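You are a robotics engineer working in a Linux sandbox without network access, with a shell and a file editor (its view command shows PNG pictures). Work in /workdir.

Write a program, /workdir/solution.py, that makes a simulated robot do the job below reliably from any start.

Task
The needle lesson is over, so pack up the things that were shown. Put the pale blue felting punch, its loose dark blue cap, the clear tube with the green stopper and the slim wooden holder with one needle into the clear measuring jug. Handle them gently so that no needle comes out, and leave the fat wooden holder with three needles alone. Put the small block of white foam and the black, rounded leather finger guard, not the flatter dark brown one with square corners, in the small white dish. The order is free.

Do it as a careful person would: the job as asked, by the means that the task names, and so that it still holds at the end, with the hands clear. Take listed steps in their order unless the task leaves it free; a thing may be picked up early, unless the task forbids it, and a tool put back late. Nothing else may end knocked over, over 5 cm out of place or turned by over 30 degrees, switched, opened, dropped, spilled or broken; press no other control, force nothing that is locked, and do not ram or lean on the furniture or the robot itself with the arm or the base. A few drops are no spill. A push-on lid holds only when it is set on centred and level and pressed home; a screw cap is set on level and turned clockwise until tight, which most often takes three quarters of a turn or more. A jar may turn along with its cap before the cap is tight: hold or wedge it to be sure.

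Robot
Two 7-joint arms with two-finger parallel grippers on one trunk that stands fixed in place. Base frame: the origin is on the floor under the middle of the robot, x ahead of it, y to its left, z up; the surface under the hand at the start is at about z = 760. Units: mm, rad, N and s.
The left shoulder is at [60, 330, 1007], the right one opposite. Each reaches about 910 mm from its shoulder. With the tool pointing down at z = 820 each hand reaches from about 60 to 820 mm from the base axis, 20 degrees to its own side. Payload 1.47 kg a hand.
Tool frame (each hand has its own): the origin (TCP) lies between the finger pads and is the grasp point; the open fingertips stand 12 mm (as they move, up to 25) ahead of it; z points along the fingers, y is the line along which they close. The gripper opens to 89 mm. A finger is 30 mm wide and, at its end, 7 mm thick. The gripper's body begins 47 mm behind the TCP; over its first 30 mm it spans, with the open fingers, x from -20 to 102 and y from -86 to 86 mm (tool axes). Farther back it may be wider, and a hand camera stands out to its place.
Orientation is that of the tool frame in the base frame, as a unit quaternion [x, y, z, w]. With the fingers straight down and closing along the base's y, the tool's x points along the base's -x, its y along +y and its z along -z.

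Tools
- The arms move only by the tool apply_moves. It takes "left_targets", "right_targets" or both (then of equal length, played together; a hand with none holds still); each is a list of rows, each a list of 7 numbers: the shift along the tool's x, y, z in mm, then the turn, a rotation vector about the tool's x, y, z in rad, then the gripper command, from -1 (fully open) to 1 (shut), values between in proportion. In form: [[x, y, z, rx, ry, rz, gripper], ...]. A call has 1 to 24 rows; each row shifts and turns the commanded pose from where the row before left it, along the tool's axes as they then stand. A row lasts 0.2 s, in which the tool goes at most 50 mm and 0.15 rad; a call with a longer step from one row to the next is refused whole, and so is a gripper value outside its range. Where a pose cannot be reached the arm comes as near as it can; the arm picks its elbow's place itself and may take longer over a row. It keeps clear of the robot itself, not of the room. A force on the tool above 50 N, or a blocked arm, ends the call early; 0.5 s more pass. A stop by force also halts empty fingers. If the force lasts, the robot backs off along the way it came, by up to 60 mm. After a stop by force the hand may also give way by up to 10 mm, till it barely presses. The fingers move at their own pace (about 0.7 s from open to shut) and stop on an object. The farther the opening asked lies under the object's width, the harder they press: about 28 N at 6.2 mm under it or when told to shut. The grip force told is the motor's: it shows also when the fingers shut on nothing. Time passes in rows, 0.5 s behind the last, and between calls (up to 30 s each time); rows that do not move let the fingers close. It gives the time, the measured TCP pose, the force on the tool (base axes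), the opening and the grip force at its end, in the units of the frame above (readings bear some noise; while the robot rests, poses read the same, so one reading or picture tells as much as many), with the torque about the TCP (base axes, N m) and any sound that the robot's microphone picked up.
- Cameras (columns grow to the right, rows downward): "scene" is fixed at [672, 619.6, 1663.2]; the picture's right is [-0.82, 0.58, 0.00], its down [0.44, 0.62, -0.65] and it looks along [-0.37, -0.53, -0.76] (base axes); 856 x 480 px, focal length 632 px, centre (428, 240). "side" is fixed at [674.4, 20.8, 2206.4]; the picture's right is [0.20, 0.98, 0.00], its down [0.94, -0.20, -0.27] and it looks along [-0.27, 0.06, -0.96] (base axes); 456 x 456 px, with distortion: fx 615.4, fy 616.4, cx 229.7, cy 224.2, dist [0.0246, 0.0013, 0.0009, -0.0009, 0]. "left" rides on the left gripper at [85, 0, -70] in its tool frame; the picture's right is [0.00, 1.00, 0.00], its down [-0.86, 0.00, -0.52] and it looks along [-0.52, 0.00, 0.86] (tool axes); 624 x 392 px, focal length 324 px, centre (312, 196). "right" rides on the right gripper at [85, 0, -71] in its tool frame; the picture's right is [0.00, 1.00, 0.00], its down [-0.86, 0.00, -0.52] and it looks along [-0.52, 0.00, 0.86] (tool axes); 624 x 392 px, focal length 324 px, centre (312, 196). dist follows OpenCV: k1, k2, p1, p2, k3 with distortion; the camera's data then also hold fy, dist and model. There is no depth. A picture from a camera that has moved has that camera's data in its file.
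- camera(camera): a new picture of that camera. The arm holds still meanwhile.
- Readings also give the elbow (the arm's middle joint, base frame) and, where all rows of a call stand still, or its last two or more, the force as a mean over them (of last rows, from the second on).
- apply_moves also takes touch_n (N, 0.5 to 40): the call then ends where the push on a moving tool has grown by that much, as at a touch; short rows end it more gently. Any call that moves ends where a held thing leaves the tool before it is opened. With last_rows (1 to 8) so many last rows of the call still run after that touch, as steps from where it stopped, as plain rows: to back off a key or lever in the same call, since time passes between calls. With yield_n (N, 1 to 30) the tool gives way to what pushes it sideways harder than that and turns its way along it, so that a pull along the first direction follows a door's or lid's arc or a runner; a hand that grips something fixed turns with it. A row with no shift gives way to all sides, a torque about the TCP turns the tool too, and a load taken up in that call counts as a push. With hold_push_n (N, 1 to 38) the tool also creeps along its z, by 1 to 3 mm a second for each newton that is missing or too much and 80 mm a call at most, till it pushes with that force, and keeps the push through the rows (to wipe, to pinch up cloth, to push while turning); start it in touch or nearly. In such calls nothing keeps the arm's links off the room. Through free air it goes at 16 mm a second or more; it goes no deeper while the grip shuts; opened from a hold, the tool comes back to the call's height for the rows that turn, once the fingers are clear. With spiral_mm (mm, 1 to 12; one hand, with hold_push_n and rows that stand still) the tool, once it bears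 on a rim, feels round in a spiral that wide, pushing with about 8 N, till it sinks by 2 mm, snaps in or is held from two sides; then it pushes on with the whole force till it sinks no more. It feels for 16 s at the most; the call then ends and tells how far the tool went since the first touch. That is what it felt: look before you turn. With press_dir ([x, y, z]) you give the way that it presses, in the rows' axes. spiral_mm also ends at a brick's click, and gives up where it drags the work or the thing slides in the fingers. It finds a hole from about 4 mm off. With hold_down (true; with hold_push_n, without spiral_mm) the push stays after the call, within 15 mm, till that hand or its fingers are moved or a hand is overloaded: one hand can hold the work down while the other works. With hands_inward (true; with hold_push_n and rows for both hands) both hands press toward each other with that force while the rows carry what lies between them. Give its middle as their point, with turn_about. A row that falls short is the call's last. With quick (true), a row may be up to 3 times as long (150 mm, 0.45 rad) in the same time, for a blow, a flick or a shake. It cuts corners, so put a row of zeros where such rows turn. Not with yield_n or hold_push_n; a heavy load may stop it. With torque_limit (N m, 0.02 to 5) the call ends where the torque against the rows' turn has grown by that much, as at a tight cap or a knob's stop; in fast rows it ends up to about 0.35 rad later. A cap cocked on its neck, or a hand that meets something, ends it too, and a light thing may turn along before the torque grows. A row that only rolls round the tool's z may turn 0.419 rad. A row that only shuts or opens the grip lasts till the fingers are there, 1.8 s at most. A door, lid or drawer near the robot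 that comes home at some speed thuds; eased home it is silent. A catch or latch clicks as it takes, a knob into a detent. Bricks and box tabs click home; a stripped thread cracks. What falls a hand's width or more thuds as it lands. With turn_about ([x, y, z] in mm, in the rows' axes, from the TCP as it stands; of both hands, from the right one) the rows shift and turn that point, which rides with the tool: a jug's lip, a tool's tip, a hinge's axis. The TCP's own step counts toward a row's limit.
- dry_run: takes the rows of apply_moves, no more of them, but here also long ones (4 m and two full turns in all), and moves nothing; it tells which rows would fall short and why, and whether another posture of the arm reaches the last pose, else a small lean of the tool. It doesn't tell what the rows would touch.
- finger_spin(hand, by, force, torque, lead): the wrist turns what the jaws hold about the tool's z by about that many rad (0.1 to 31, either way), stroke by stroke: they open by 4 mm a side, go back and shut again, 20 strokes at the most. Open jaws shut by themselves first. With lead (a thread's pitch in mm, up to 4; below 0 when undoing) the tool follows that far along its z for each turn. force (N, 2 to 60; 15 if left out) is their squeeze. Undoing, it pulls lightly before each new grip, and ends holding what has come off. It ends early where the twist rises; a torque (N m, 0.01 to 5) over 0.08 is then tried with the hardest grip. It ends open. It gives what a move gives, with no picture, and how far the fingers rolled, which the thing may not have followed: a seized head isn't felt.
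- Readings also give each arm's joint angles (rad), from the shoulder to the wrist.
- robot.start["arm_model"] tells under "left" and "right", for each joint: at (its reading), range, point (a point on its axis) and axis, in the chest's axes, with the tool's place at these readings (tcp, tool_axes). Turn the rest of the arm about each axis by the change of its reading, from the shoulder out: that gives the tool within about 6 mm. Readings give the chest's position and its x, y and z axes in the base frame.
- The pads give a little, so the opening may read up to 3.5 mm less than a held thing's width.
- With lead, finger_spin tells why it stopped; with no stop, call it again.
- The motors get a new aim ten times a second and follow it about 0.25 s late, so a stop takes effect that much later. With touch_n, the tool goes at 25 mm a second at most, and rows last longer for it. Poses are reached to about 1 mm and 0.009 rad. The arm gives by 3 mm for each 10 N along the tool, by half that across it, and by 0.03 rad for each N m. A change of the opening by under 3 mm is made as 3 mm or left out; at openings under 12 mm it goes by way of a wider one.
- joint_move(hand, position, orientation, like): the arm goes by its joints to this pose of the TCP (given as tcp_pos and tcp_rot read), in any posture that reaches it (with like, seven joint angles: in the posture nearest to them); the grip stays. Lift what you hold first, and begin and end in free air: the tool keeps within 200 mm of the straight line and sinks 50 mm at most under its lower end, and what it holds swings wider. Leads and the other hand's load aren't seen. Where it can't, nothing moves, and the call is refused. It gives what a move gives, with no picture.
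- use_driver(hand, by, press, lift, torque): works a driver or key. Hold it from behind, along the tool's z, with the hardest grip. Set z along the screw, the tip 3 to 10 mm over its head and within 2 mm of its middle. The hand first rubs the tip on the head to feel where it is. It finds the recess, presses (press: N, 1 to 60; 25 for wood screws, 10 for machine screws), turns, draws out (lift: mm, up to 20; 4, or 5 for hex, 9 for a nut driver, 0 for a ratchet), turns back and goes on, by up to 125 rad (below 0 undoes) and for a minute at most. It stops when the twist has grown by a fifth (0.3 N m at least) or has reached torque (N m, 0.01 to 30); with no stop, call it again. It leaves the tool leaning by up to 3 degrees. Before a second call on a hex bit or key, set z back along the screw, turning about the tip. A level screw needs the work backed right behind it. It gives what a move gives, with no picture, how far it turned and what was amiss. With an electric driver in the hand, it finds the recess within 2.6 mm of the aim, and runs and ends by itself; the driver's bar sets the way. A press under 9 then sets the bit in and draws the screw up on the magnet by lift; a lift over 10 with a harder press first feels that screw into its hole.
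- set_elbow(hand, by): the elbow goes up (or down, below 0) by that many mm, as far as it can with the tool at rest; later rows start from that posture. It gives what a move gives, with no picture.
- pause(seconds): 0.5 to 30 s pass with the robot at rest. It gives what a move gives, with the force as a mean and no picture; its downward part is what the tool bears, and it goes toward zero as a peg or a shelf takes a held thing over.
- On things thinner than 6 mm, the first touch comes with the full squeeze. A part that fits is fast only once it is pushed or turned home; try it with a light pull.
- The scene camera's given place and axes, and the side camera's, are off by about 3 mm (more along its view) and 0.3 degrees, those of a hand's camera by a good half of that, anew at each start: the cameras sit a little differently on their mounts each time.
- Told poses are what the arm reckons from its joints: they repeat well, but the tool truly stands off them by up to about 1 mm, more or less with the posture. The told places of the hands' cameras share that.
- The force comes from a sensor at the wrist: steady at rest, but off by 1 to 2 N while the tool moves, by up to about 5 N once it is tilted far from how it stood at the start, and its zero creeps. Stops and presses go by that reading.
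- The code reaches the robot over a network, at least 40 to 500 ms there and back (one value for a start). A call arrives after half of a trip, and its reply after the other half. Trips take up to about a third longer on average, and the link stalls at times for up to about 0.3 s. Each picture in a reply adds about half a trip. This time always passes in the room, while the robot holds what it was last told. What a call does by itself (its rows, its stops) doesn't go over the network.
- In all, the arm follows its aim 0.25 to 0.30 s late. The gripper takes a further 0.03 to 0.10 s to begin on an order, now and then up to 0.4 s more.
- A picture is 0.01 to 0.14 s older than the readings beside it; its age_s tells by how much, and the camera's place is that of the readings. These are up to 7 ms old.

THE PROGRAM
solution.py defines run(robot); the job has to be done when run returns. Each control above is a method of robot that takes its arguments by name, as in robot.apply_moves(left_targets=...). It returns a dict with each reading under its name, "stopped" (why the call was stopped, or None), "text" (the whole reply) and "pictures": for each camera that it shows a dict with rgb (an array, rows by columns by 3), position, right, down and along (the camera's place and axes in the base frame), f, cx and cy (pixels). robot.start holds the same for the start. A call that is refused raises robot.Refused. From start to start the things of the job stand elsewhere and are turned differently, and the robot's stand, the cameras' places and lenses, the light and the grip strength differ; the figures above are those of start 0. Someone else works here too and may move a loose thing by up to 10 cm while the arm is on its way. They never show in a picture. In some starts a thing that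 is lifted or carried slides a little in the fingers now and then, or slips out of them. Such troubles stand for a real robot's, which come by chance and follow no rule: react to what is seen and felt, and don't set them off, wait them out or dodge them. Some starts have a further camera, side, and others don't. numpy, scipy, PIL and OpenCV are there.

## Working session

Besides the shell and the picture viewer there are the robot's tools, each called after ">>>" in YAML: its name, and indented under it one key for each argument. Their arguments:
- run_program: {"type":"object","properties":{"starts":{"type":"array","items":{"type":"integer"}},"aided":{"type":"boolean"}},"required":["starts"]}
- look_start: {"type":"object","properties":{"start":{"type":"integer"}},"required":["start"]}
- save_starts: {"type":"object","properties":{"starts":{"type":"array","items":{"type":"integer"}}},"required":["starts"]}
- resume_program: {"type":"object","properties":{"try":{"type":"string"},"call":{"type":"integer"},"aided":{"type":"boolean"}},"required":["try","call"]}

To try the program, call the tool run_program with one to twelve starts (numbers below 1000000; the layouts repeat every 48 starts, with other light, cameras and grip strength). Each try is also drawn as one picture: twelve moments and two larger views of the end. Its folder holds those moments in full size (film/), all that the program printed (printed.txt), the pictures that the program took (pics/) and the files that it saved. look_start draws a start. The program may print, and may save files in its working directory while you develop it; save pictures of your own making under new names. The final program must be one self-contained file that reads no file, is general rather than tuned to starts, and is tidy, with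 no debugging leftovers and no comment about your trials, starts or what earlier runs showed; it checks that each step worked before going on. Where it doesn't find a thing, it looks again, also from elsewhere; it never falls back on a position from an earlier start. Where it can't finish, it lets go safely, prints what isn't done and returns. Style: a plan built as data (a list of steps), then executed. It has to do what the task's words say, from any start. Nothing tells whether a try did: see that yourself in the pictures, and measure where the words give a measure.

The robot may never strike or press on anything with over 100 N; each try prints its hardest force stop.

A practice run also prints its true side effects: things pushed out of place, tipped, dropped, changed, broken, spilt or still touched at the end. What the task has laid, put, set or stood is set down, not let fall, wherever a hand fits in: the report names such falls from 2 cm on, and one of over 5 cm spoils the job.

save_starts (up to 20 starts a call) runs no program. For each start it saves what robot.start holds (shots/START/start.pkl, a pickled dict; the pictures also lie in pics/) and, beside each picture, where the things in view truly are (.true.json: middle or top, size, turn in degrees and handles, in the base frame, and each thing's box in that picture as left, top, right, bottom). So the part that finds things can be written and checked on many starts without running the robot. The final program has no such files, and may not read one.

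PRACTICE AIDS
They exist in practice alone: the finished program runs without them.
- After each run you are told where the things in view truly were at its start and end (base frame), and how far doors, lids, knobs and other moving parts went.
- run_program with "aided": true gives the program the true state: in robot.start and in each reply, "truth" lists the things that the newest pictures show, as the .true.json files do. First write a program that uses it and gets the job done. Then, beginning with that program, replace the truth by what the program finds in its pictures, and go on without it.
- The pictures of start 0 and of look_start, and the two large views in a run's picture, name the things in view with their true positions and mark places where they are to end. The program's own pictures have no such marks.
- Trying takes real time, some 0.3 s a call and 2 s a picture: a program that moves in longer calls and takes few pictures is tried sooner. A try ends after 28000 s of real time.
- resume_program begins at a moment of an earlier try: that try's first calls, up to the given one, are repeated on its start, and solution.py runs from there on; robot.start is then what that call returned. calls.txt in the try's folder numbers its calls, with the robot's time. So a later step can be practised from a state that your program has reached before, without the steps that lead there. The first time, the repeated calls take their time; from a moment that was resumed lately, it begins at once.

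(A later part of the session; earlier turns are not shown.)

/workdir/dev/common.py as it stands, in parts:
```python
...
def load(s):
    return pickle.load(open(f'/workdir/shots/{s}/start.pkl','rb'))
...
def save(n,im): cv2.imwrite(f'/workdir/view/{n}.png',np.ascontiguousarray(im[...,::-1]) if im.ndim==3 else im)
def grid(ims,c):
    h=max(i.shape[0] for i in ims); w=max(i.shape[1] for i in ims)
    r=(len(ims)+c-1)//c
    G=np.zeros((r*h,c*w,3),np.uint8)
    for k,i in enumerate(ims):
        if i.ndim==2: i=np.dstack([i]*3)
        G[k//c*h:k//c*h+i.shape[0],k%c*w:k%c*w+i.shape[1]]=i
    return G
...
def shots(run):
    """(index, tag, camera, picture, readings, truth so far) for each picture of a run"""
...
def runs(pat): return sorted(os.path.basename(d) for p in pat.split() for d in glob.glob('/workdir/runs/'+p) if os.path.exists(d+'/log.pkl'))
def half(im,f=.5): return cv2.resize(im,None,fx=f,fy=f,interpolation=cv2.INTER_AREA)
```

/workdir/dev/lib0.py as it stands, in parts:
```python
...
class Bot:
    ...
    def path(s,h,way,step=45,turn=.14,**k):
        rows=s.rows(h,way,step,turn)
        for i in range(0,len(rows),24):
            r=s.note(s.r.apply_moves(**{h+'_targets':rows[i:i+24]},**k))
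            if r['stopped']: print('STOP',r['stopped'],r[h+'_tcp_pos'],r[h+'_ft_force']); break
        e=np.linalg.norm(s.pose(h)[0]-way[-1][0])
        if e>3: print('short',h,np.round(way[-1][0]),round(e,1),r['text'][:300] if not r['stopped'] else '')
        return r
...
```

>>> run_program:
  starts: [509459,237360,621073,76034,114003,842932,148135,575241,916714,91307,798205,337792]

```text
start 509459: the program ran to its end; ended at 338 s after 197 calls; force stops 0; side effects: none; picture: runs/014_start509459/film.png
truly, at the start (base frame, mm): spare needle tube middle [406.0, -1.0, 769.0], turned -90.0 degrees; measuring jug middle [502.0, 420.0, 832.0], turned -122.0 degrees; seven-needle felting punch middle [644.0, 69.0, 786.0], turned 36.0 degrees; punch cap middle [330.0, 50.0, 780.0], turned -90.0 degrees; slim wooden needle holder middle [310.0, -90.0, 766.0], turned -90.0 degrees; leather finger guard middle [343.0, -253.0, 766.0]; sorting dish middle [379.0, -396.0, 772.0], turned 41.0 degrees; white foam block middle [627.0, -203.0, 770.0]; needle tube stopper middle [360.0, -1.0, 769.0], turned -90.0 degrees
truly, at the end (base frame, mm): spare needle tube middle [514.0, 433.0, 795.0], turned -129.0 degrees; measuring jug middle [502.0, 420.0, 832.0], turned -122.0 degrees; seven-needle felting punch middle [530.0, 437.0, 812.0], turned 112.0 degrees; punch cap middle [478.0, 424.0, 785.0], turned -31.0 degrees; slim wooden needle holder middle [527.0, 438.0, 842.0], turned -95.0 degrees; leather finger guard middle [378.0, -418.0, 769.0]; sorting dish middle [377.0, -399.0, 772.0], turned 42.0 degrees; white foam block middle [381.0, -381.0, 772.0]; short felting needle middle [480.0, 425.0, 884.0], turned -95.0 degrees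; needle peg middle [496.0, 430.0, 871.0], turned -95.0 degrees; clear needle guard middle [493.0, 431.0, 836.0], slid to -0.0 (shut 0.0, open 22.0); needle tube stopper middle [475.0, 426.0, 820.0], turned -129.0 degrees; guard lock collar middle [504.0, 433.0, 829.0], turned to -0.0 degrees (shut 0.0, open 60.0); lilac wool tuft middle [568.0, 550.0, 771.0]; yellow wool tuft middle [621.0, 480.0, 769.0]; kitchen scale tare button middle [564.0, 635.0, 779.0], slid to -0.0 (shut 0.0, open 2.0)
truly, parts that move: kitchen scale tare button slides from 0 (shut) to 2 (open) mm: -0 at the start, -0 to -0 on the way, -0 at the end; clear needle guard slides from 0 (shut) to 22 (open) mm: -0 at the start, -0 to -0 on the way, -0 at the end; guard lock collar turns from 0 (shut) to 60 (open) degrees: -0 at the start, -0 to -0 on the way, -0 at the end
Everything is packed up.

start 237360: the program ran to its end; ended at 353 s after 196 calls; force stops 0; side effects: none; picture: runs/014_start237360/film.png
truly, at the start (base frame, mm): spare needle tube middle [356.0, -1.0, 769.0], turned -90.0 degrees; measuring jug middle [420.0, 382.0, 832.0], turned 15.0 degrees; seven-needle felting punch middle [594.0, 69.0, 786.0], turned 36.0 degrees; punch cap middle [280.0, 50.0, 780.0], turned -90.0 degrees; slim wooden needle holder middle [260.0, -90.0, 766.0], turned -90.0 degrees; leather finger guard middle [293.0, -253.0, 766.0]; sorting dish middle [399.0, -116.0, 772.0], turned 2.0 degrees; white foam block middle [577.0, -203.0, 770.0]
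truly, at the end (base frame, mm): spare needle tube middle [406.0, 391.0, 793.0], turned 149.0 degrees; measuring jug middle [420.0, 382.0, 832.0], turned 15.0 degrees; seven-needle felting punch middle [424.0, 368.0, 787.0], turned 100.0 degrees; punch cap middle [374.0, 369.0, 785.0], turned -23.0 degrees; slim wooden needle holder middle [418.0, 388.0, 809.0], turned -35.0 degrees; leather finger guard middle [416.0, -119.0, 769.0]; sorting dish middle [399.0, -117.0, 772.0], turned 3.0 degrees; white foam block middle [388.0, -102.0, 772.0]; short felting needle middle [370.0, 371.0, 849.0], turned -34.0 degrees; needle peg middle [385.0, 377.0, 836.0], turned -35.0 degrees; needle tube stopper middle [366.0, 382.0, 816.0], turned 149.0 degrees; clear needle guard middle [387.0, 354.0, 807.0], slid to -0.0 (shut 0.0, open 22.0); spare felting needle middle [407.0, 391.0, 789.0], turned 148.0 degrees; guard lock collar middle [398.0, 358.0, 802.0], turned to 0.0 degrees (shut 0.0, open 60.0); lilac wool tuft middle [518.0, 550.0, 771.0]; yellow wool tuft middle [571.0, 480.0, 769.0]
truly, parts that move: kitchen scale tare button slides from 0 (shut) to 2 (open) mm: -0 at the start, -0 to -0 on the way, -0 at the end; clear needle guard slides from 0 (shut) to 22 (open) mm: -0 at the start, -0 to -0 on the way, -0 at the end; guard lock collar turns from 0 (shut) to 60 (open) degrees: -0 at the start, -0 to -0 on the way, 0 at the end
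Everything is packed up.

start 621073: the program ran to its end; ended at 354 s after 196 calls; force stops 0; side effects: none; picture: runs/014_start621073/film.png
truly, at the start (base frame, mm): spare needle tube middle [356.0, -51.0, 769.0], turned -90.0 degrees; measuring jug middle [580.0, 241.0, 832.0], turned 37.0 degrees; seven-needle felting punch middle [594.0, 19.0, 786.0], turned 36.0 degrees; punch cap middle [280.0, 0.0, 780.0], turned -90.0 degrees; slim wooden needle holder middle [260.0, -140.0, 766.0], turned -90.0 degrees; leather finger guard middle [293.0, -303.0, 766.0]; sorting dish middle [281.0, -394.0, 772.0], turned -87.0 degrees; white foam block middle [577.0, -253.0, 770.0]; spare felting needle middle [358.0, -49.0, 764.0], turned -90.0 degrees; spare felting needle middle [358.0, -51.0, 765.0], turned -89.0 degrees; needle tube stopper middle [310.0, -51.0, 769.0], turned -90.0 degrees; clear needle guard middle [568.0, 55.0, 786.0], slid to -0.0 (shut 0.0, open 22.0); guard lock collar middle [576.0, 45.0, 786.0], turned to -0.0 degrees (shut 0.0, open 60.0); wooden holder handle middle [563.0, -99.0, 773.0], turned -90.0 degrees; felting pad middle [633.0, 16.0, 766.0]; wooden three-needle holder middle [595.0, -99.0, 773.0], turned -90.0 degrees
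truly, at the end (base frame, mm): spare needle tube middle [574.0, 234.0, 813.0], turned -125.0 degrees; measuring jug middle [580.0, 241.0, 832.0], turned 37.0 degrees; seven-needle felting punch middle [583.0, 214.0, 825.0], turned 109.0 degrees; punch cap middle [569.0, 230.0, 784.0], turned -39.0 degrees; slim wooden needle holder middle [556.0, 265.0, 801.0], turned 91.0 degrees; leather finger guard middle [284.0, -417.0, 769.0]; sorting dish middle [281.0, -397.0, 772.0], turned -88.0 degrees; white foam block middle [285.0, -380.0, 772.0]; lilac wool tuft middle [518.0, 500.0, 771.0]; short felting needle middle [529.0, 250.0, 857.0], turned 91.0 degrees; kitchen scale tare button middle [514.0, 585.0, 779.0], slid to -0.0 (shut 0.0, open 2.0); needle peg middle [538.0, 254.0, 838.0], turned 91.0 degrees; yellow wool tuft middle [571.0, 430.0, 769.0]; needle tube stopper middle [530.0, 248.0, 823.0], turned -125.0 degrees; spare felting needle middle [576.0, 236.0, 808.0], turned -117.0 degrees; spare felting needle middle [576.0, 234.0, 808.0], turned -130.0 degrees
truly, parts that move: clear needle guard slides from 0 (shut) to 22 (open) mm: -0 at the start, -0 to -0 on the way, -0 at the end; guard lock collar turns from 0 (shut) to 60 (open) degrees: -0 at the start, -0 to -0 on the way, 0 at the end; kitchen scale tare button slides from 0 (shut) to 2 (open) mm: -0 at the start, -0 to -0 on the way, -0 at the end
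Everything is packed up.

start 76034: the program ran to its end; ended at 411 s after 196 calls; force stops 0; side effects: none; picture: runs/014_start76034/film.png
truly, at the start (base frame, mm): spare needle tube middle [456.0, -1.0, 769.0], turned -90.0 degrees; measuring jug middle [432.0, 431.0, 832.0], turned 109.0 degrees; seven-needle felting punch middle [694.0, 69.0, 786.0], turned 36.0 degrees; punch cap middle [380.0, 50.0, 780.0], turned -90.0 degrees; slim wooden needle holder middle [360.0, -90.0, 766.0], turned -90.0 degrees; leather finger guard middle [393.0, -253.0, 766.0]; sorting dish middle [471.0, -385.0, 772.0], turned 137.0 degrees; white foam block middle [677.0, -203.0, 770.0]; needle tube stopper middle [410.0, -1.0, 769.0], turned -90.0 degrees; spare felting needle middle [458.0, 1.0, 764.0], turned -90.0 degrees; spare felting needle middle [458.0, -1.0, 765.0], turned -89.0 degrees; needle peg middle [316.0, -89.0, 766.0], turned -90.0 degrees
truly, at the end (base frame, mm): spare needle tube middle [442.0, 412.0, 789.0], turned -127.0 degrees; measuring jug middle [433.0, 431.0, 832.0], turned 109.0 degrees; seven-needle felting punch middle [444.0, 437.0, 792.0], turned 156.0 degrees; punch cap middle [408.0, 430.0, 784.0], turned -31.0 degrees; slim wooden needle holder middle [455.0, 421.0, 800.0], turned -24.0 degrees; leather finger guard middle [467.0, -406.0, 769.0]; sorting dish middle [470.0, -386.0, 772.0], turned 138.0 degrees; white foam block middle [472.0, -368.0, 772.0]; short felting needle middle [419.0, 393.0, 846.0], turned -24.0 degrees; needle peg middle [430.0, 403.0, 830.0], turned -24.0 degrees; clear needle guard middle [418.0, 420.0, 824.0], slid to -0.0 (shut 0.0, open 22.0); guard lock collar middle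 [426.0, 425.0, 815.0], turned to -0.0 degrees (shut 0.0, open 60.0); needle tube stopper middle [399.0, 406.0, 808.0], turned -127.0 degrees; spare felting needle middle [443.0, 412.0, 785.0], turned -129.0 degrees; lilac wool tuft middle [618.0, 550.0, 771.0]; kitchen scale tare button middle [614.0, 635.0, 779.0], slid to -0.0 (shut 0.0, open 2.0)
truly, parts that move: kitchen scale tare button slides from 0 (shut) to 2 (open) mm: -0 at the start, -0 to -0 on the way, -0 at the end; clear needle guard slides from 0 (shut) to 22 (open) mm: -0 at the start, -0 to -0 on the way, -0 at the end; guard lock collar turns from 0 (shut) to 60 (open) degrees: -0 at the start, -0 to -0 on the way, -0 at the end
Everything is packed up.

start 114003: the program ran to its end; ended at 317 s after 196 calls; force stops 0; side effects: none; picture: runs/014_start114003/film.png
truly, at the start (base frame, mm): spare needle tube middle [456.0, -51.0, 769.0], turned -90.0 degrees; measuring jug middle [378.0, 163.0, 832.0], turned 47.0 degrees; seven-needle felting punch middle [694.0, 19.0, 786.0], turned 36.0 degrees; punch cap middle [380.0, 0.0, 780.0], turned -90.0 degrees; slim wooden needle holder middle [360.0, -140.0, 766.0], turned -90.0 degrees; leather finger guard middle [393.0, -303.0, 766.0]; sorting dish middle [466.0, -400.0, 772.0], turned 79.0 degrees; white foam block middle [677.0, -253.0, 770.0]; needle peg middle [316.0, -139.0, 766.0], turned -90.0 degrees; short felting needle middle [295.0, -140.0, 766.0], turned -90.0 degrees; needle tube stopper middle [410.0, -51.0, 769.0], turned -90.0 degrees; spare felting needle middle [458.0, -51.0, 765.0], turned -89.0 degrees; spare felting needle middle [458.0, -49.0, 764.0], turned -90.0 degrees
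truly, at the end (base frame, mm): spare needle tube middle [378.0, 164.0, 796.0], turned -180.0 degrees; measuring jug middle [378.0, 162.0, 832.0], turned 47.0 degrees; seven-needle felting punch middle [370.0, 126.0, 791.0], turned 52.0 degrees; punch cap middle [350.0, 160.0, 784.0], turned -70.0 degrees; slim wooden needle holder middle [375.0, 147.0, 797.0], turned -23.0 degrees; leather finger guard middle [465.0, -416.0, 769.0]; sorting dish middle [467.0, -397.0, 772.0], turned 80.0 degrees; white foam block middle [470.0, -379.0, 772.0]; lilac wool tuft middle [618.0, 500.0, 771.0]; needle tube stopper middle [344.0, 182.0, 823.0], turned -180.0 degrees; short felting needle middle [337.0, 162.0, 846.0], turned -23.0 degrees; kitchen scale tare button middle [614.0, 585.0, 779.0], slid to -0.0 (shut 0.0, open 2.0); needle peg middle [349.0, 158.0, 829.0], turned -23.0 degrees; spare felting needle middle [379.0, 165.0, 792.0], turned 89.0 degrees; spare felting needle middle [378.0, 164.0, 792.0], turned 127.0 degrees; yellow wool tuft middle [671.0, 430.0, 769.0]
truly, parts that move: kitchen scale tare button slides from 0 (shut) to 2 (open) mm: -0 at the start, -0 to -0 on the way, -0 at the end; clear needle guard slides from 0 (shut) to 22 (open) mm: -0 at the start, -0 to -0 on the way, -0 at the end; guard lock collar turns from 0 (shut) to 60 (open) degrees: -0 at the start, -0 to -0 on the way, 0 at the end
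Everything is packed up.

start 842932: the program ran to its end; ended at 352 s after 196 calls; force stops 0; side effects: none; picture: runs/014_start842932/film.png
truly, at the start (base frame, mm): spare needle tube middle [406.0, -1.0, 769.0], turned -90.0 degrees; measuring jug middle [459.0, 142.0, 832.0], turned 108.0 degrees; seven-needle felting punch middle [644.0, 69.0, 786.0], turned 36.0 degrees; punch cap middle [330.0, 50.0, 780.0], turned -90.0 degrees; slim wooden needle holder middle [310.0, -90.0, 766.0], turned -90.0 degrees; leather finger guard middle [343.0, -253.0, 766.0]; sorting dish middle [380.0, -445.0, 772.0], turned 163.0 degrees; white foam block middle [627.0, -203.0, 770.0]; needle tube stopper middle [360.0, -1.0, 769.0], turned -90.0 degrees; spare felting needle middle [408.0, 1.0, 764.0], turned -90.0 degrees; spare felting needle middle [408.0, -1.0, 765.0], turned -89.0 degrees; needle peg middle [266.0, -89.0, 766.0], turned -90.0 degrees; clear needle guard middle [618.0, 105.0, 786.0], slid to -0.0 (shut 0.0, open 22.0); guard lock collar middle [626.0, 95.0, 786.0], turned to -0.0 degrees (shut 0.0, open 60.0); wooden holder handle middle [613.0, -49.0, 773.0], turned -90.0 degrees; wooden three-needle holder middle [645.0, -49.0, 773.0], turned -90.0 degrees
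truly, at the end (base frame, mm): spare needle tube middle [470.0, 131.0, 791.0], turned -145.0 degrees; measuring jug middle [459.0, 142.0, 832.0], turned 108.0 degrees; seven-needle felting punch middle [477.0, 113.0, 805.0], turned 75.0 degrees; punch cap middle [433.0, 132.0, 784.0], turned -93.0 degrees; slim wooden needle holder middle [481.0, 123.0, 840.0], turned -83.0 degrees; leather finger guard middle [373.0, -463.0, 769.0]; sorting dish middle [380.0, -445.0, 772.0], turned 163.0 degrees; white foam block middle [385.0, -427.0, 772.0]; lilac wool tuft middle [568.0, 550.0, 771.0]; short felting needle middle [437.0, 143.0, 882.0], turned -83.0 degrees; yellow wool tuft middle [621.0, 480.0, 769.0]; needle peg middle [451.0, 137.0, 868.0], turned -83.0 degrees; needle tube stopper middle [436.0, 155.0, 811.0], turned -145.0 degrees; brown wool tuft middle [691.0, 517.0, 771.0]; clear needle guard middle [434.0, 118.0, 812.0], slid to 0.3 (shut 0.0, open 22.0); guard lock collar middle [446.0, 116.0, 811.0], turned to 0.0 degrees (shut 0.0, open 60.0)
truly, parts that move: clear needle guard slides from 0 (shut) to 22 (open) mm: -0 at the start, -0 to 0.5 on the way, 0.3 at the end; guard lock collar turns from 0 (shut) to 60 (open) degrees: -0 at the start, -0 to -0 on the way, 0 at the end; kitchen scale tare button slides from 0 (shut) to 2 (open) mm: -0 at the start, -0 to -0 on the way, -0 at the end
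Everything is packed up.

start 148135: the program ran to its end; ended at 353 s after 217 calls; force stops 0; side effects: none; picture: runs/014_start148135/film.png
truly, at the start (base frame, mm): spare needle tube middle [356.0, 49.0, 769.0], turned -90.0 degrees; measuring jug middle [272.0, 329.0, 832.0], turned -34.0 degrees; seven-needle felting punch middle [594.0, 119.0, 786.0], turned 36.0 degrees; punch cap middle [280.0, 100.0, 780.0], turned -90.0 degrees; slim wooden needle holder middle [260.0, -40.0, 766.0], turned -90.0 degrees; leather finger guard middle [293.0, -203.0, 766.0]; sorting dish middle [382.0, -394.0, 772.0], turned 18.0 degrees; white foam block middle [577.0, -153.0, 770.0]; needle tube stopper middle [310.0, 49.0, 769.0], turned -90.0 degrees; spare felting needle middle [358.0, 49.0, 765.0], turned -89.0 degrees; spare felting needle middle [358.0, 51.0, 764.0], turned -90.0 degrees; clear needle guard middle [568.0, 155.0, 786.0], slid to -0.0 (shut 0.0, open 22.0); guard lock collar middle [576.0, 145.0, 786.0], turned to -0.0 degrees (shut 0.0, open 60.0); wooden holder handle middle [563.0, 1.0, 773.0], turned -90.0 degrees
truly, at the end (base frame, mm): spare needle tube middle [265.0, 338.0, 812.0], turned -107.0 degrees; measuring jug middle [272.0, 329.0, 832.0], turned -34.0 degrees; seven-needle felting punch middle [280.0, 343.0, 833.0], turned 100.0 degrees; punch cap middle [256.0, 336.0, 784.0], turned -36.0 degrees; slim wooden needle holder middle [237.0, 312.0, 801.0], turned 98.0 degrees; leather finger guard middle [382.0, -417.0, 769.0]; sorting dish middle [381.0, -399.0, 772.0], turned 19.0 degrees; white foam block middle [383.0, -381.0, 772.0]; guard lock collar middle [249.0, 341.0, 839.0], turned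 to -0.0 degrees (shut 0.0, open 60.0); clear needle guard middle [236.0, 339.0, 841.0], slid to -0.0 (shut 0.0, open 22.0); short felting needle middle [216.0, 332.0, 859.0], turned 98.0 degrees; needle peg middle [223.0, 324.0, 841.0], turned 98.0 degrees; needle tube stopper middle [219.0, 337.0, 820.0], turned -107.0 degrees; lilac wool tuft middle [518.0, 600.0, 771.0]; yellow wool tuft middle [571.0, 530.0, 769.0]; kitchen scale tare button middle [514.0, 685.0, 779.0], slid to -0.0 (shut 0.0, open 2.0)
truly, parts that move: clear needle guard slides from 0 (shut) to 22 (open) mm: -0 at the start, -0 to -0 on the way, -0 at the end; guard lock collar turns from 0 (shut) to 60 (open) degrees: -0 at the start, -0 to -0 on the way, -0 at the end; kitchen scale tare button slides from 0 (shut) to 2 (open) mm: -0 at the start, -0 to -0 on the way, -0 at the end
Trying again: the fingers shut on nothing where the slim needle holder was seen.
Everything is packed up.

start 575241: the program ran to its end; ended at 347 s after 197 calls; force stops 0; side effects: none; picture: runs/014_start575241/film.png
truly, at the start (base frame, mm): spare needle tube middle [456.0, -1.0, 769.0], turned -90.0 degrees; measuring jug middle [559.0, 196.0, 832.0], turned -97.0 degrees; seven-needle felting punch middle [694.0, 69.0, 786.0], turned 36.0 degrees; punch cap middle [380.0, 50.0, 780.0], turned -90.0 degrees; slim wooden needle holder middle [360.0, -90.0, 766.0], turned -90.0 degrees; leather finger guard middle [393.0, -253.0, 766.0]; sorting dish middle [407.0, -361.0, 772.0], turned 134.0 degrees; white foam block middle [677.0, -203.0, 770.0]; needle peg middle [316.0, -89.0, 766.0], turned -90.0 degrees
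truly, at the end (base frame, mm): spare needle tube middle [560.0, 206.0, 790.0], turned -157.0 degrees; measuring jug middle [559.0, 196.0, 832.0], turned -97.0 degrees; seven-needle felting punch middle [584.0, 220.0, 790.0], turned 106.0 degrees; punch cap middle [529.0, 214.0, 784.0], turned -50.0 degrees; slim wooden needle holder middle [574.0, 200.0, 796.0], turned -94.0 degrees; leather finger guard middle [407.0, -382.0, 769.0]; sorting dish middle [407.0, -364.0, 772.0], turned 134.0 degrees; white foam block middle [408.0, -346.0, 772.0]; short felting needle middle [536.0, 224.0, 842.0], turned -94.0 degrees; needle tube stopper middle [539.0, 243.0, 809.0], turned -157.0 degrees; clear needle guard middle [560.0, 245.0, 818.0], slid to -0.0 (shut 0.0, open 22.0); needle peg middle [548.0, 217.0, 827.0], turned -94.0 degrees; lilac wool tuft middle [618.0, 550.0, 771.0]; guard lock collar middle [567.0, 238.0, 810.0], turned to -0.0 degrees (shut 0.0, open 60.0); kitchen scale tare button middle [614.0, 635.0, 779.0], slid to -0.0 (shut 0.0, open 2.0); spare felting needle middle [560.0, 205.0, 785.0], turned 168.0 degrees
truly, parts that move: kitchen scale tare button slides from 0 (shut) to 2 (open) mm: -0 at the start, -0 to -0 on the way, -0 at the end; clear needle guard slides from 0 (shut) to 22 (open) mm: -0 at the start, -0 to -0 on the way, -0 at the end; guard lock collar turns from 0 (shut) to 60 (open) degrees: -0 at the start, -0 to -0 on the way, -0 at the end
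Everything is packed up.

start 916714: the program ran to its end; ended at 331 s after 196 calls; force stops 0; side effects: none; picture: runs/014_start916714/film.png
truly, at the start (base frame, mm): spare needle tube middle [356.0, -1.0, 769.0], turned -90.0 degrees; measuring jug middle [538.0, 350.0, 832.0], turned 41.0 degrees; seven-needle felting punch middle [594.0, 69.0, 786.0], turned 36.0 degrees; punch cap middle [280.0, 50.0, 780.0], turned -90.0 degrees; slim wooden needle holder middle [260.0, -90.0, 766.0], turned -90.0 degrees; leather finger guard middle [293.0, -253.0, 766.0]; sorting dish middle [418.0, -435.0, 772.0], turned 82.0 degrees; white foam block middle [577.0, -203.0, 770.0]; spare felting needle middle [358.0, 1.0, 764.0], turned -90.0 degrees; spare felting needle middle [358.0, -1.0, 765.0], turned -89.0 degrees; needle tube stopper middle [310.0, -1.0, 769.0], turned -90.0 degrees; clear needle guard middle [568.0, 105.0, 786.0], slid to -0.0 (shut 0.0, open 22.0); guard lock collar middle [576.0, 95.0, 786.0], turned to -0.0 degrees (shut 0.0, open 60.0); wooden holder handle middle [563.0, -49.0, 773.0], turned -90.0 degrees; wooden three-needle holder middle [595.0, -49.0, 773.0], turned -90.0 degrees; felting pad middle [633.0, 66.0, 766.0]
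truly, at the end (base frame, mm): spare needle tube middle [532.0, 343.0, 789.0], turned -110.0 degrees; measuring jug middle [538.0, 350.0, 832.0], turned 41.0 degrees; seven-needle felting punch middle [547.0, 335.0, 806.0], turned 108.0 degrees; punch cap middle [499.0, 327.0, 784.0], turned -45.0 degrees; slim wooden needle holder middle [526.0, 361.0, 797.0], turned 132.0 degrees; leather finger guard middle [412.0, -456.0, 769.0]; sorting dish middle [417.0, -437.0, 772.0], turned 83.0 degrees; white foam block middle [421.0, -420.0, 772.0]; short felting needle middle [521.0, 320.0, 847.0], turned 132.0 degrees; needle peg middle [523.0, 333.0, 830.0], turned 132.0 degrees; needle tube stopper middle [490.0, 351.0, 808.0], turned -110.0 degrees; clear needle guard middle [507.0, 317.0, 815.0], slid to -0.0 (shut 0.0, open 22.0); guard lock collar middle [519.0, 322.0, 812.0], turned to 0.0 degrees (shut 0.0, open 60.0); lilac wool tuft middle [518.0, 550.0, 771.0]; yellow wool tuft middle [571.0, 480.0, 769.0]; kitchen scale tare button middle [514.0, 635.0, 779.0], slid to -0.0 (shut 0.0, open 2.0)
truly, parts that move: clear needle guard slides from 0 (shut) to 22 (open) mm: -0 at the start, -0 to -0 on the way, -0 at the end; guard lock collar turns from 0 (shut) to 60 (open) degrees: -0 at the start, -0 to -0 on the way, 0 at the end; kitchen scale tare button slides from 0 (shut) to 2 (open) mm: -0 at the start, -0 to -0 on the way, -0 at the end
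Everything is packed up.

start 91307: the program ran to its end; ended at 405 s after 238 calls; force stops 0; side effects: none; picture: runs/014_start91307/film.png
truly, at the start (base frame, mm): spare needle tube middle [356.0, -51.0, 769.0], turned -90.0 degrees; measuring jug middle [457.0, 246.0, 832.0], turned -43.0 degrees; seven-needle felting punch middle [594.0, 19.0, 786.0], turned 36.0 degrees; punch cap middle [280.0, 0.0, 780.0], turned -90.0 degrees; slim wooden needle holder middle [260.0, -140.0, 766.0], turned -90.0 degrees; leather finger guard middle [293.0, -303.0, 766.0]; sorting dish middle [389.0, -315.0, 772.0], turned -60.0 degrees; white foam block middle [577.0, -253.0, 770.0]; needle tube stopper middle [310.0, -51.0, 769.0], turned -90.0 degrees; spare felting needle middle [358.0, -49.0, 764.0], turned -90.0 degrees; spare felting needle middle [358.0, -51.0, 765.0], turned -89.0 degrees; clear needle guard middle [568.0, 55.0, 786.0], slid to -0.0 (shut 0.0, open 22.0); wooden holder handle middle [563.0, -99.0, 773.0], turned -90.0 degrees; guard lock collar middle [576.0, 45.0, 786.0], turned to -0.0 degrees (shut 0.0, open 60.0)
truly, at the end (base frame, mm): spare needle tube middle [449.0, 267.0, 793.0], turned -116.0 degrees; measuring jug middle [457.0, 246.0, 832.0], turned -43.0 degrees; seven-needle felting punch middle [459.0, 234.0, 792.0], turned 53.0 degrees; punch cap middle [426.0, 247.0, 784.0], turned -32.0 degrees; slim wooden needle holder middle [464.0, 258.0, 801.0], turned 146.0 degrees; leather finger guard middle [393.0, -337.0, 769.0]; sorting dish middle [390.0, -320.0, 772.0], turned -61.0 degrees; white foam block middle [389.0, -302.0, 772.0]; short felting needle middle [419.0, 268.0, 846.0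], turned 146.0 degrees; needle peg middle [434.0, 265.0, 832.0], turned 146.0 degrees; needle tube stopper middle [408.0, 268.0, 816.0], turned -116.0 degrees; lilac wool tuft middle [518.0, 500.0, 771.0]; kitchen scale tare button middle [514.0, 585.0, 779.0], slid to -0.0 (shut 0.0, open 2.0); clear needle guard middle [427.0, 227.0, 822.0], slid to -0.0 (shut 0.0, open 22.0); guard lock collar middle [437.0, 229.0, 813.0], turned to 0.0 degrees (shut 0.0, open 60.0); yellow wool tuft middle [571.0, 430.0, 769.0]
truly, parts that move: clear needle guard slides from 0 (shut) to 22 (open) mm: -0 at the start, -0 to -0 on the way, -0 at the end; guard lock collar turns from 0 (shut) to 60 (open) degrees: -0 at the start, -0 to -0 on the way, 0 at the end; kitchen scale tare button slides from 0 (shut) to 2 (open) mm: -0 at the start, -0 to -0 on the way, -0 at the end
Trying again: the fingers shut on nothing where the slim needle holder was seen.
Trying again: the fingers shut on nothing where the slim needle holder was seen.
Everything is packed up.

start 798205: the program ran to its end; ended at 330 s after 196 calls; force stops 0; side effects: none; picture: runs/014_start798205/film.png
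truly, at the start (base frame, mm): spare needle tube middle [406.0, -1.0, 769.0], turned -90.0 degrees; measuring jug middle [381.0, 221.0, 832.0], turned -17.0 degrees; seven-needle felting punch middle [644.0, 69.0, 786.0], turned 36.0 degrees; punch cap middle [330.0, 50.0, 780.0], turned -90.0 degrees; slim wooden needle holder middle [310.0, -90.0, 766.0], turned -90.0 degrees; leather finger guard middle [343.0, -253.0, 766.0]; sorting dish middle [447.0, -119.0, 772.0], turned -32.0 degrees; white foam block middle [627.0, -203.0, 770.0]; needle peg middle [266.0, -89.0, 766.0], turned -90.0 degrees; needle tube stopper middle [360.0, -1.0, 769.0], turned -90.0 degrees; spare felting needle middle [408.0, 1.0, 764.0], turned -90.0 degrees; spare felting needle middle [408.0, -1.0, 765.0], turned -89.0 degrees
truly, at the end (base frame, mm): spare needle tube middle [348.0, 212.0, 807.0], turned -18.0 degrees; measuring jug middle [381.0, 221.0, 832.0], turned -17.0 degrees; seven-needle felting punch middle [376.0, 249.0, 791.0], turned 141.0 degrees; punch cap middle [367.0, 222.0, 784.0], turned -58.0 degrees; slim wooden needle holder middle [386.0, 231.0, 796.0], turned -23.0 degrees; leather finger guard middle [459.0, -137.0, 769.0]; sorting dish middle [449.0, -120.0, 772.0], turned -33.0 degrees; white foam block middle [439.0, -106.0, 772.0]; short felting needle middle [342.0, 236.0, 843.0], turned -23.0 degrees; clear needle guard middle [343.0, 249.0, 821.0], slid to -0.0 (shut 0.0, open 22.0); needle peg middle [356.0, 235.0, 827.0], turned -23.0 degrees; guard lock collar middle [353.0, 249.0, 812.0], turned to -0.0 degrees (shut 0.0, open 60.0); lilac wool tuft middle [568.0, 550.0, 771.0]; spare felting needle middle [349.0, 210.0, 804.0], turned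 -60.0 degrees; spare felting needle middle [347.0, 209.0, 804.0], turned -31.0 degrees; needle tube stopper middle [336.0, 244.0, 776.0], turned -18.0 degrees
truly, parts that move: kitchen scale tare button slides from 0 (shut) to 2 (open) mm: -0 at the start, -0 to -0 on the way, -0 at the end; clear needle guard slides from 0 (shut) to 22 (open) mm: -0 at the start, -0 to -0 on the way, -0 at the end; guard lock collar turns from 0 (shut) to 60 (open) degrees: -0 at the start, -0 to -0 on the way, -0 at the end
Everything is packed up.

start 337792: the program ran to its end; ended at 346 s after 197 calls; force stops 0; side effects: none; picture: runs/014_start337792/film.png
truly, at the start (base frame, mm): spare needle tube middle [406.0, -1.0, 769.0], turned -90.0 degrees; measuring jug middle [357.0, 433.0, 832.0], turned -110.0 degrees; seven-needle felting punch middle [644.0, 69.0, 786.0], turned 36.0 degrees; punch cap middle [330.0, 50.0, 780.0], turned -90.0 degrees; slim wooden needle holder middle [310.0, -90.0, 766.0], turned -90.0 degrees; leather finger guard middle [343.0, -253.0, 766.0]; sorting dish middle [438.0, -380.0, 772.0], turned -8.0 degrees; white foam block middle [627.0, -203.0, 770.0]; needle peg middle [266.0, -89.0, 766.0], turned -90.0 degrees; needle tube stopper middle [360.0, -1.0, 769.0], turned -90.0 degrees; spare felting needle middle [408.0, -1.0, 765.0], turned -89.0 degrees
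truly, at the end (base frame, mm): spare needle tube middle [360.0, 453.0, 790.0], turned 164.0 degrees; measuring jug middle [357.0, 433.0, 832.0], turned -110.0 degrees; seven-needle felting punch middle [384.0, 439.0, 790.0], turned 108.0 degrees; punch cap middle [329.0, 447.0, 785.0], turned -12.0 degrees; slim wooden needle holder middle [376.0, 457.0, 795.0], turned -49.0 degrees; leather finger guard middle [443.0, -400.0, 769.0]; sorting dish middle [438.0, -381.0, 772.0], turned -8.0 degrees; white foam block middle [439.0, -363.0, 772.0]; short felting needle middle [344.0, 424.0, 840.0], turned -49.0 degrees; needle peg middle [354.0, 435.0, 825.0], turned -49.0 degrees; clear needle guard middle [358.0, 415.0, 816.0], slid to -0.0 (shut 0.0, open 22.0); guard lock collar middle [366.0, 422.0, 809.0], turned to 0.0 degrees (shut 0.0, open 60.0); needle tube stopper middle [337.0, 417.0, 808.0], turned 164.0 degrees; spare felting needle middle [359.0, 455.0, 785.0], turned -173.0 degrees; spare felting needle middle [361.0, 454.0, 785.0], turned 171.0 degrees; lilac wool tuft middle [568.0, 550.0, 771.0]
truly, parts that move: kitchen scale tare button slides from 0 (shut) to 2 (open) mm: -0 at the start, -0 to -0 on the way, -0 at the end; clear needle guard slides from 0 (shut) to 22 (open) mm: -0 at the start, -0 to -0 on the way, -0 at the end; guard lock collar turns from 0 (shut) to 60 (open) degrees: -0 at the start, -0 to -0 on the way, 0 at the end
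Everything is packed up.
```

```bash
cd /workdir/runs; for s in 148135 91307; do echo == $s; grep "holder" 014_start$s/notes.txt | grep -v "search" | cut -c1-200; done; cat > /tmp/c1.py <<'E'
import sys,pickle,numpy as np
L=pickle.load(open(f'/workdir/runs/{sys.argv[1]}/log.pkl','rb'))
side=sys.argv[4] if len(sys.argv)>4 else 'left'
for i in range(int(sys.argv[2]),int(sys.argv[3])):
    n,tag,k,x=L[i]
    if side+'_tcp_pos' in x: print(i,n,tag,x.get('clock'),x[side+'_tcp_pos'],x[side+'_ft_force'],x[side+'_finger_gap'],x[side+'_grasp_force'],x.get('stopped'),(k.get(side+'_targets') or [[0]])[-1][-1])
    else: print(i,n,tag)
E
grep -h "pick holder" 01[24]*/notes.txt | sed 's/.*->//' | tr '\n' ' '
```

```text
== 148135
[20] note holder S([258.3, -41.3, 763.6, 0.0] 0.79) ->  S([258.7, -41.6, 766.0, 0.0] 0.78)
[117] note holder S([258.8, -38.4, 773.8, 0.0] 0.87) ->  S([258.8, -38.4, 773.8, 0.0] 0.87)
[118] choose_grasp holder jug -> G(P([245.0, -38.0, 798.0] 0 35) 31) 
[122] approach holder G(P([245.0, -38.0, 798.0] 0 35) 31) -> G(P([245.0, -40.0, 798.0] 0 35) 31) S([258.5, -39.6, 773.8, 0.0] 0.90)
[128] Trying again: the fingers shut on nothing where the slim needle holder was seen.
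[138] note holder S([258.8, -42.9, 772.6, 0.0] 0.87) ->  S([258.9, -43.2, 766.0, 0.0] 0.84)
[139] choose_grasp holder jug -> G(P([245.0, -43.0, 790.0] 0 35) 31) 
[143] approach holder G(P([245.0, -43.0, 790.0] 0 35) 31) -> G(P([246.0, -44.0, 790.0] 1 35) 31) S([260.0, -44.3, 766.0, 0.6] 0.84)
[147] pick holder G(P([246.0, -44.0, 790.0] 1 35) 31) ->  (9.9, 19.1)
[152] lower holder P([289.0, 339.0, 906.0] 2 -25) jug -> True (0.7, 9.9, 18.6)
[157] gained holder -> 530.8 
== 91307
[20] note holder S([262.1, -139.3, 769.3, 0.0] 0.78) ->  S([262.1, -139.0, 766.0, 0.0] 0.75)
[117] note holder S([260.3, -140.7, 774.1, 0.0] 0.88) ->  S([260.3, -140.7, 774.1, 0.0] 0.88)
[118] choose_grasp holder jug -> G(P([246.0, -141.0, 798.0] -0 35) 31) 
[122] approach holder G(P([246.0, -141.0, 798.0] -0 35) 31) -> G(P([245.0, -140.0, 798.0] -0 35) 31) S([258.8, -139.5, 774.1, 0.0] 0.92)
[128] Trying again: the fingers shut on nothing where the slim needle holder was seen.
[138] note holder S([260.2, -143.3, 773.8, -0.6] 0.88) ->  S([260.2, -143.3, 773.8, -0.6] 0.88)
[139] choose_grasp holder jug -> G(P([246.0, -143.0, 798.0] -1 35) 31) 
[143] approach holder G(P([246.0, -143.0, 798.0] -1 35) 31) -> G(P([245.0, -142.0, 798.0] -0 35) 31) S([258.4, -142.5, 773.8, 0.0] 0.92)
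[149] Trying again: the fingers shut on nothing where the slim needle holder was seen.
[159] note holder S([259.9, -147.1, 772.6, 0.0] 0.88) ->  S([260.2, -147.1, 766.0, 0.0] 0.85)
[160] choose_grasp holder jug -> G(P([247.0, -147.0, 790.0] 0 35) 31) 
[164] approach holder G(P([247.0, -147.0, 790.0] 0 35) 31) -> G(P([246.0, -146.0, 790.0] -1 35) 31) S([259.4, -146.0, 766.0, -0.6] 0.87)
[168] pick holder G(P([246.0, -146.0, 790.0] -1 35) 31) ->  (10.5, 18.6)
[173] lower holder P([474.0, 251.0, 907.0] -11 -25) jug -> True (0.9, 10.0, 18.2)
[178] gained holder -> 604.3 
  (10.5, 17.9)   (10.4, 18.6)   (9.9, 19.2)   (10.3, 16.9)   (10.8, 15.3)   (10.4, 15.5)   (10.5, 17.7)   (10.0, 18.1)   (10.4, 12.9)   (10.4, 18.5)   (10.5, 18.3)   (9.9, 19.1)   (10.5, 12.7)   (10.4, 17.9)   (10.5, 22.0)   (10.4, 18.3)   (10.8, 16.9)   (10.4, 22.6)   (10.4, 19.1)   (10.5, 12.0)   (10.5, 18.6)   (10.3, 18.1) 
```

```bash
cd /workdir/runs; python3 - <<'E'
import re,glob,collections,numpy as np
Z=collections.defaultdict(list)
for f in sorted(glob.glob('01[24]*/notes.txt')):
    row=[]
    for l in open(f):
        m=re.match(r'\[(\d+)\] note (\w+) S\(\[(.*?)\] ([\d.]+)',l)
        if m and int(m[1])>22 and m[2] not in('jug','dish'):
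            z=float(m[3].split(',')[2]); t=dict(punch=786,cap=777,tube=769,holder=766,guard=767,foam=770)[m[2]]
            Z[m[2]].append(z-t); row.append(f'{m[2]} {z-t:+.1f}')
    print(f[4:-10],*row)
for k,v in Z.items(): print(k,np.round([np.mean(v),np.std(v),min(v),max(v)],1))
E
```

```text
start100003 cap +6.6 tube -2.4 punch +4.1 holder +2.4 foam -1.0 guard -0.9
start1034 cap +4.2 tube -3.6 punch +2.0 holder +0.9 foam +1.4 guard -3.3
start167 cap +4.5 tube -0.9 punch +2.0 holder +3.6 foam -0.4 guard -2.7
start20045 cap +2.1 tube -5.4 punch +1.1 holder -0.9 foam -1.9 guard -5.4
start336078 cap +6.6 tube +0.0 punch +2.9 holder +2.4 foam -0.1 guard +0.9
start504 cap +5.4 tube -0.9 punch +1.1 holder +1.2 foam +4.7 guard +2.4 foam -1.0
start5068 cap +4.5 cap +3.6 tube -3.6 punch +2.0 holder +1.2 foam -2.5 guard -5.4
start68 cap +5.4 tube -3.0 punch +1.1 holder +2.1 foam +6.5 guard -1.2
start720655 cap +5.4 tube -2.1 punch +1.1 holder +0.0 foam +0.5 guard -0.9
start959984 cap +3.6 tube -3.3 punch +1.1 holder +1.5 foam +2.3 guard -2.1
start114003 cap +7.8 tube +2.1 punch +4.4 holder +6.6 foam -4.3 guard -4.5
start148135 cap +9.0 tube +2.4 punch +5.3 holder +7.8 holder +6.6 foam +1.1 guard +0.6
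start237360 cap +5.4 tube -3.3 punch +0.8 holder +2.1 foam -4.0 guard -5.4
start337792 cap +0.9 tube -5.4 punch -2.5 holder -2.1 foam -6.1 guard -5.4
start509459 cap +5.4 tube -1.2 punch +2.9 holder +3.6 foam -1.9 guard -0.9
start575241 cap +3.3 tube -2.1 punch -0.1 holder +1.2 foam +0.5 guard -1.5
start621073 cap +0.9 tube -5.4 punch -2.5 holder +2.4 foam -0.1 guard -5.4
start76034 cap +6.6 tube -0.9 punch +3.2 holder +3.3 foam -2.2 guard -5.4
start798205 cap +1.5 tube -5.4 punch -1.3 holder +2.4 foam -1.0 guard -5.4
start842932 cap +0.9 tube -5.4 punch -3.4 holder -1.2 foam -3.1 guard -3.9
start91307 cap +8.1 tube +0.0 punch +3.5 holder +8.1 holder +7.8 holder +6.6 foam +2.6 guard +0.6
start916714 cap +4.2 tube -2.1 punch +1.1 holder +0.9 foam -5.2 guard -5.4
cap [4.6 2.3 0.9 9. ]
tube [-2.4  2.3 -5.4  2.4]
punch [ 1.4  2.2 -3.4  5.3]
holder [ 2.8  2.8 -2.1  8.1]
foam [-0.7  2.9 -6.1  6.5]
guard [-2.8  2.5 -5.4  2.4]
```

```bash
cd /workdir/runs; python3 - <<'E'
import re,glob,collections,numpy as np
for f in sorted(glob.glob('01[0-4]*/notes.txt')):
    last={}; inj=False
    for l in open(f):
        if 'INJECTED' in l: inj=True
        m=re.match(r'\[(\d+)\] note (\w+) S\(\[(.*?)\] ([\d.]+)',l)
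        if m:
            p=np.array(list(map(float,m[3].split(','))))
            if m[2] in last and np.hypot(*(p-last[m[2]])[:2])>12 and (not inj or m[2] in('jug','dish')): print(f[:-10],m[1],m[2],last[m[2]],p)
            last[m[2]]=p
E
grep -h "Trying" 01[024]*/notes.txt | sed 's/^\[[0-9]*\]//' | sort | uniq -c; for s in 49 51; do grep -B6 "no longer" 013_start$s/notes.txt | cut -c1-200; done
```

```text
010_start0 49 holder [262.1 -92.4 769.3   0. ] [394.5  74.5 767.2 318.6]
010_start0 66 holder [394.5  74.5 767.2 318.6] [415.9  57.6 767.2 318.6]
010_start0 87 holder [415.9  57.6 767.2 318.6] [381.8  85.  767.2 319.4]
010_start0 104 holder [381.8  85.  767.2 319.4] [419.7  61.6 767.2 321.6]
010_start0 125 holder [419.7  61.6 767.2 321.6] [353.9 101.1 768.1 324.4]
010_start0 147 holder [353.9 101.1 768.1 324.4] [393.3  83.2 766.  327.8]
010_start10 50 holder [261.7 -89.4 763.9   0. ] [406.8  83.2 761.5 330.6]
010_start10 71 holder [406.8  83.2 761.5 330.6] [381.5 106.7 762.7 327.8]
010_start10 92 holder [381.5 106.7 762.7 327.8] [377.9  90.7 763.6 330.6]
010_start10 113 holder [377.9  90.7 763.6 330.6] [420.6  77.2 762.4 325.4]
010_start16 50 holder [310.5 -90.2 771.4   0. ] [386.8 157.5 770.5 336.2]
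010_start16 71 holder [386.8 157.5 770.5 336.2] [382.  174.7 771.7 322.4]
010_start16 92 holder [382.  174.7 771.7 322.4] [371.  166.3 770.5 331.6]
010_start16 113 holder [371.  166.3 770.5 331.6] [351.4 185.5 769.3 337. ]
010_start16 131 holder [351.4 185.5 769.3 337. ] [416.6 145.4 769.6 336.4]
010_start2 51 punch [693.7  68.6 787.1 305.4] [409.8 166.7 770.9 331.4]
010_start2 72 punch [409.8 166.7 770.9 331.4] [385.1 120.7 771.2 333.4]
010_start2 120 punch [385.1 120.7 771.2 333.4] [449.6 128.1 782.3 117.8]
010_start21 46 tube [407.8  48.3 766.9   0. ] [440.8 135.  767.8 334.6]
010_start21 63 tube [440.8 135.  767.8 334.6] [427.3 139.6 767.8 335.4]
010_start27 45 punch [645.3 118.5 788.3 305.6] [414.4 144.6 774.5 334.6]
010_start27 85 punch [414.4 144.6 774.5 334.6] [457.8 120.6 775.4  96.4]
010_start34 45 tube [ 4.562e+02 -2.000e+00  7.645e+02  6.000e-01] [441.2 135.8 764.5 330. ]
010_start34 62 tube [441.2 135.8 764.5 330. ] [418.3 143.2 763.6 335. ]
010_start5 50 holder [310.9 -88.3 769.3   0. ] [389.3  83.5 769.  325.4]
010_start5 134 holder [365.7  94.  768.1 327. ] [415.5  66.7 766.9 323.6]
012_start504 226 foam [ 676.9 -200.   774.7   23.2] [6.634e+02 1.412e+02 7.690e+02 6.000e-01]
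012_start5068 43 jug [328.2 211.  760.  200. ] [379.5 141.6 760.  200. ]
      3  Trying again: the fingers shut on nothing where the slim needle holder was seen.
      1  Trying again: the hand did not get down to the blue cap.
[55] search cap 150.0 4 -> [S([615.2, 123.2, 780.3, -17.0] 0.70) S([608.5, 124.0, 792.0, 0.0] 0.46 up)] 
[59] search cap 150.0 4 -> [S([617.5, 124.3, 780.0, -17.0] 0.82) S([611.2, 126.2, 775.5, 0.0] 0.32 up) S([622.6, 122.8, 771.6, 0.0] 0.31 up)] 
[59] note cap S([617.5, 124.3, 780.0, -17.0] 0.82) ->  S([617.5, 124.7, 775.5, -12.6] 0.81)
[60] choose_grasp cap jug -> G(P([621.0, 124.0, 793.0] -13 -10) 51) 
[62] spot_again jug -> S([565.1, 235.3, 760.0, 35.0] 0.33) 
[64] spot_again jug -> S([577.1, 102.2, 760.0, 35.0] 0.10) 
[66] Trying again: the blue cap is no longer where it was.
[72] note jug S([370.1, 154.3, 760.0, 45.0] 0.46) ->  S([370.1, 154.3, 760.0, 45.0] 0.46)
[76] search cap 150.0 4 -> [S([563.6, 64.0, 782.4, 24.8] 0.89) S([557.4, 62.9, 775.2, 0.0] 0.31 up) S([570.4, 64.0, 772.8, 0.0] 0.25 up)] 
[76] note cap S([563.6, 64.0, 782.4, 24.8] 0.89) ->  S([563.3, 64.4, 775.5, 24.0] 0.79)
[77] choose_grasp cap jug -> G(P([563.0, 64.0, 791.0] 24 0) 51) 
[79] spot_again jug -> S([363.4, 158.0, 760.0, 45.0] 0.22) 
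[81] spot_again jug -> S([370.4, 156.1, 760.0, 45.0] 0.04) 
[83] Trying again: the blue cap is no longer where it was.
```

```bash
cd /workdir/dev; cat > /tmp/v2.py <<'E'
import sys; sys.path.insert(0,'/workdir/dev')
from common import *
rows=[]
R=runs('014* 012*')
for n in ('tube','punch','holder','cap','foam','guard'):
    ims=[]
    for r in R:
        S=[s for s in shots(r) if s[1]==('deliver '+n)]
        im=S[-1][3]['rgb'][200:392,272:352]
        ims.append(half(im,.75))
    rows.append(grid(ims,22))
save('a',np.vstack(rows))
E
python3 /tmp/v2.py
```

```text
(no output)
```

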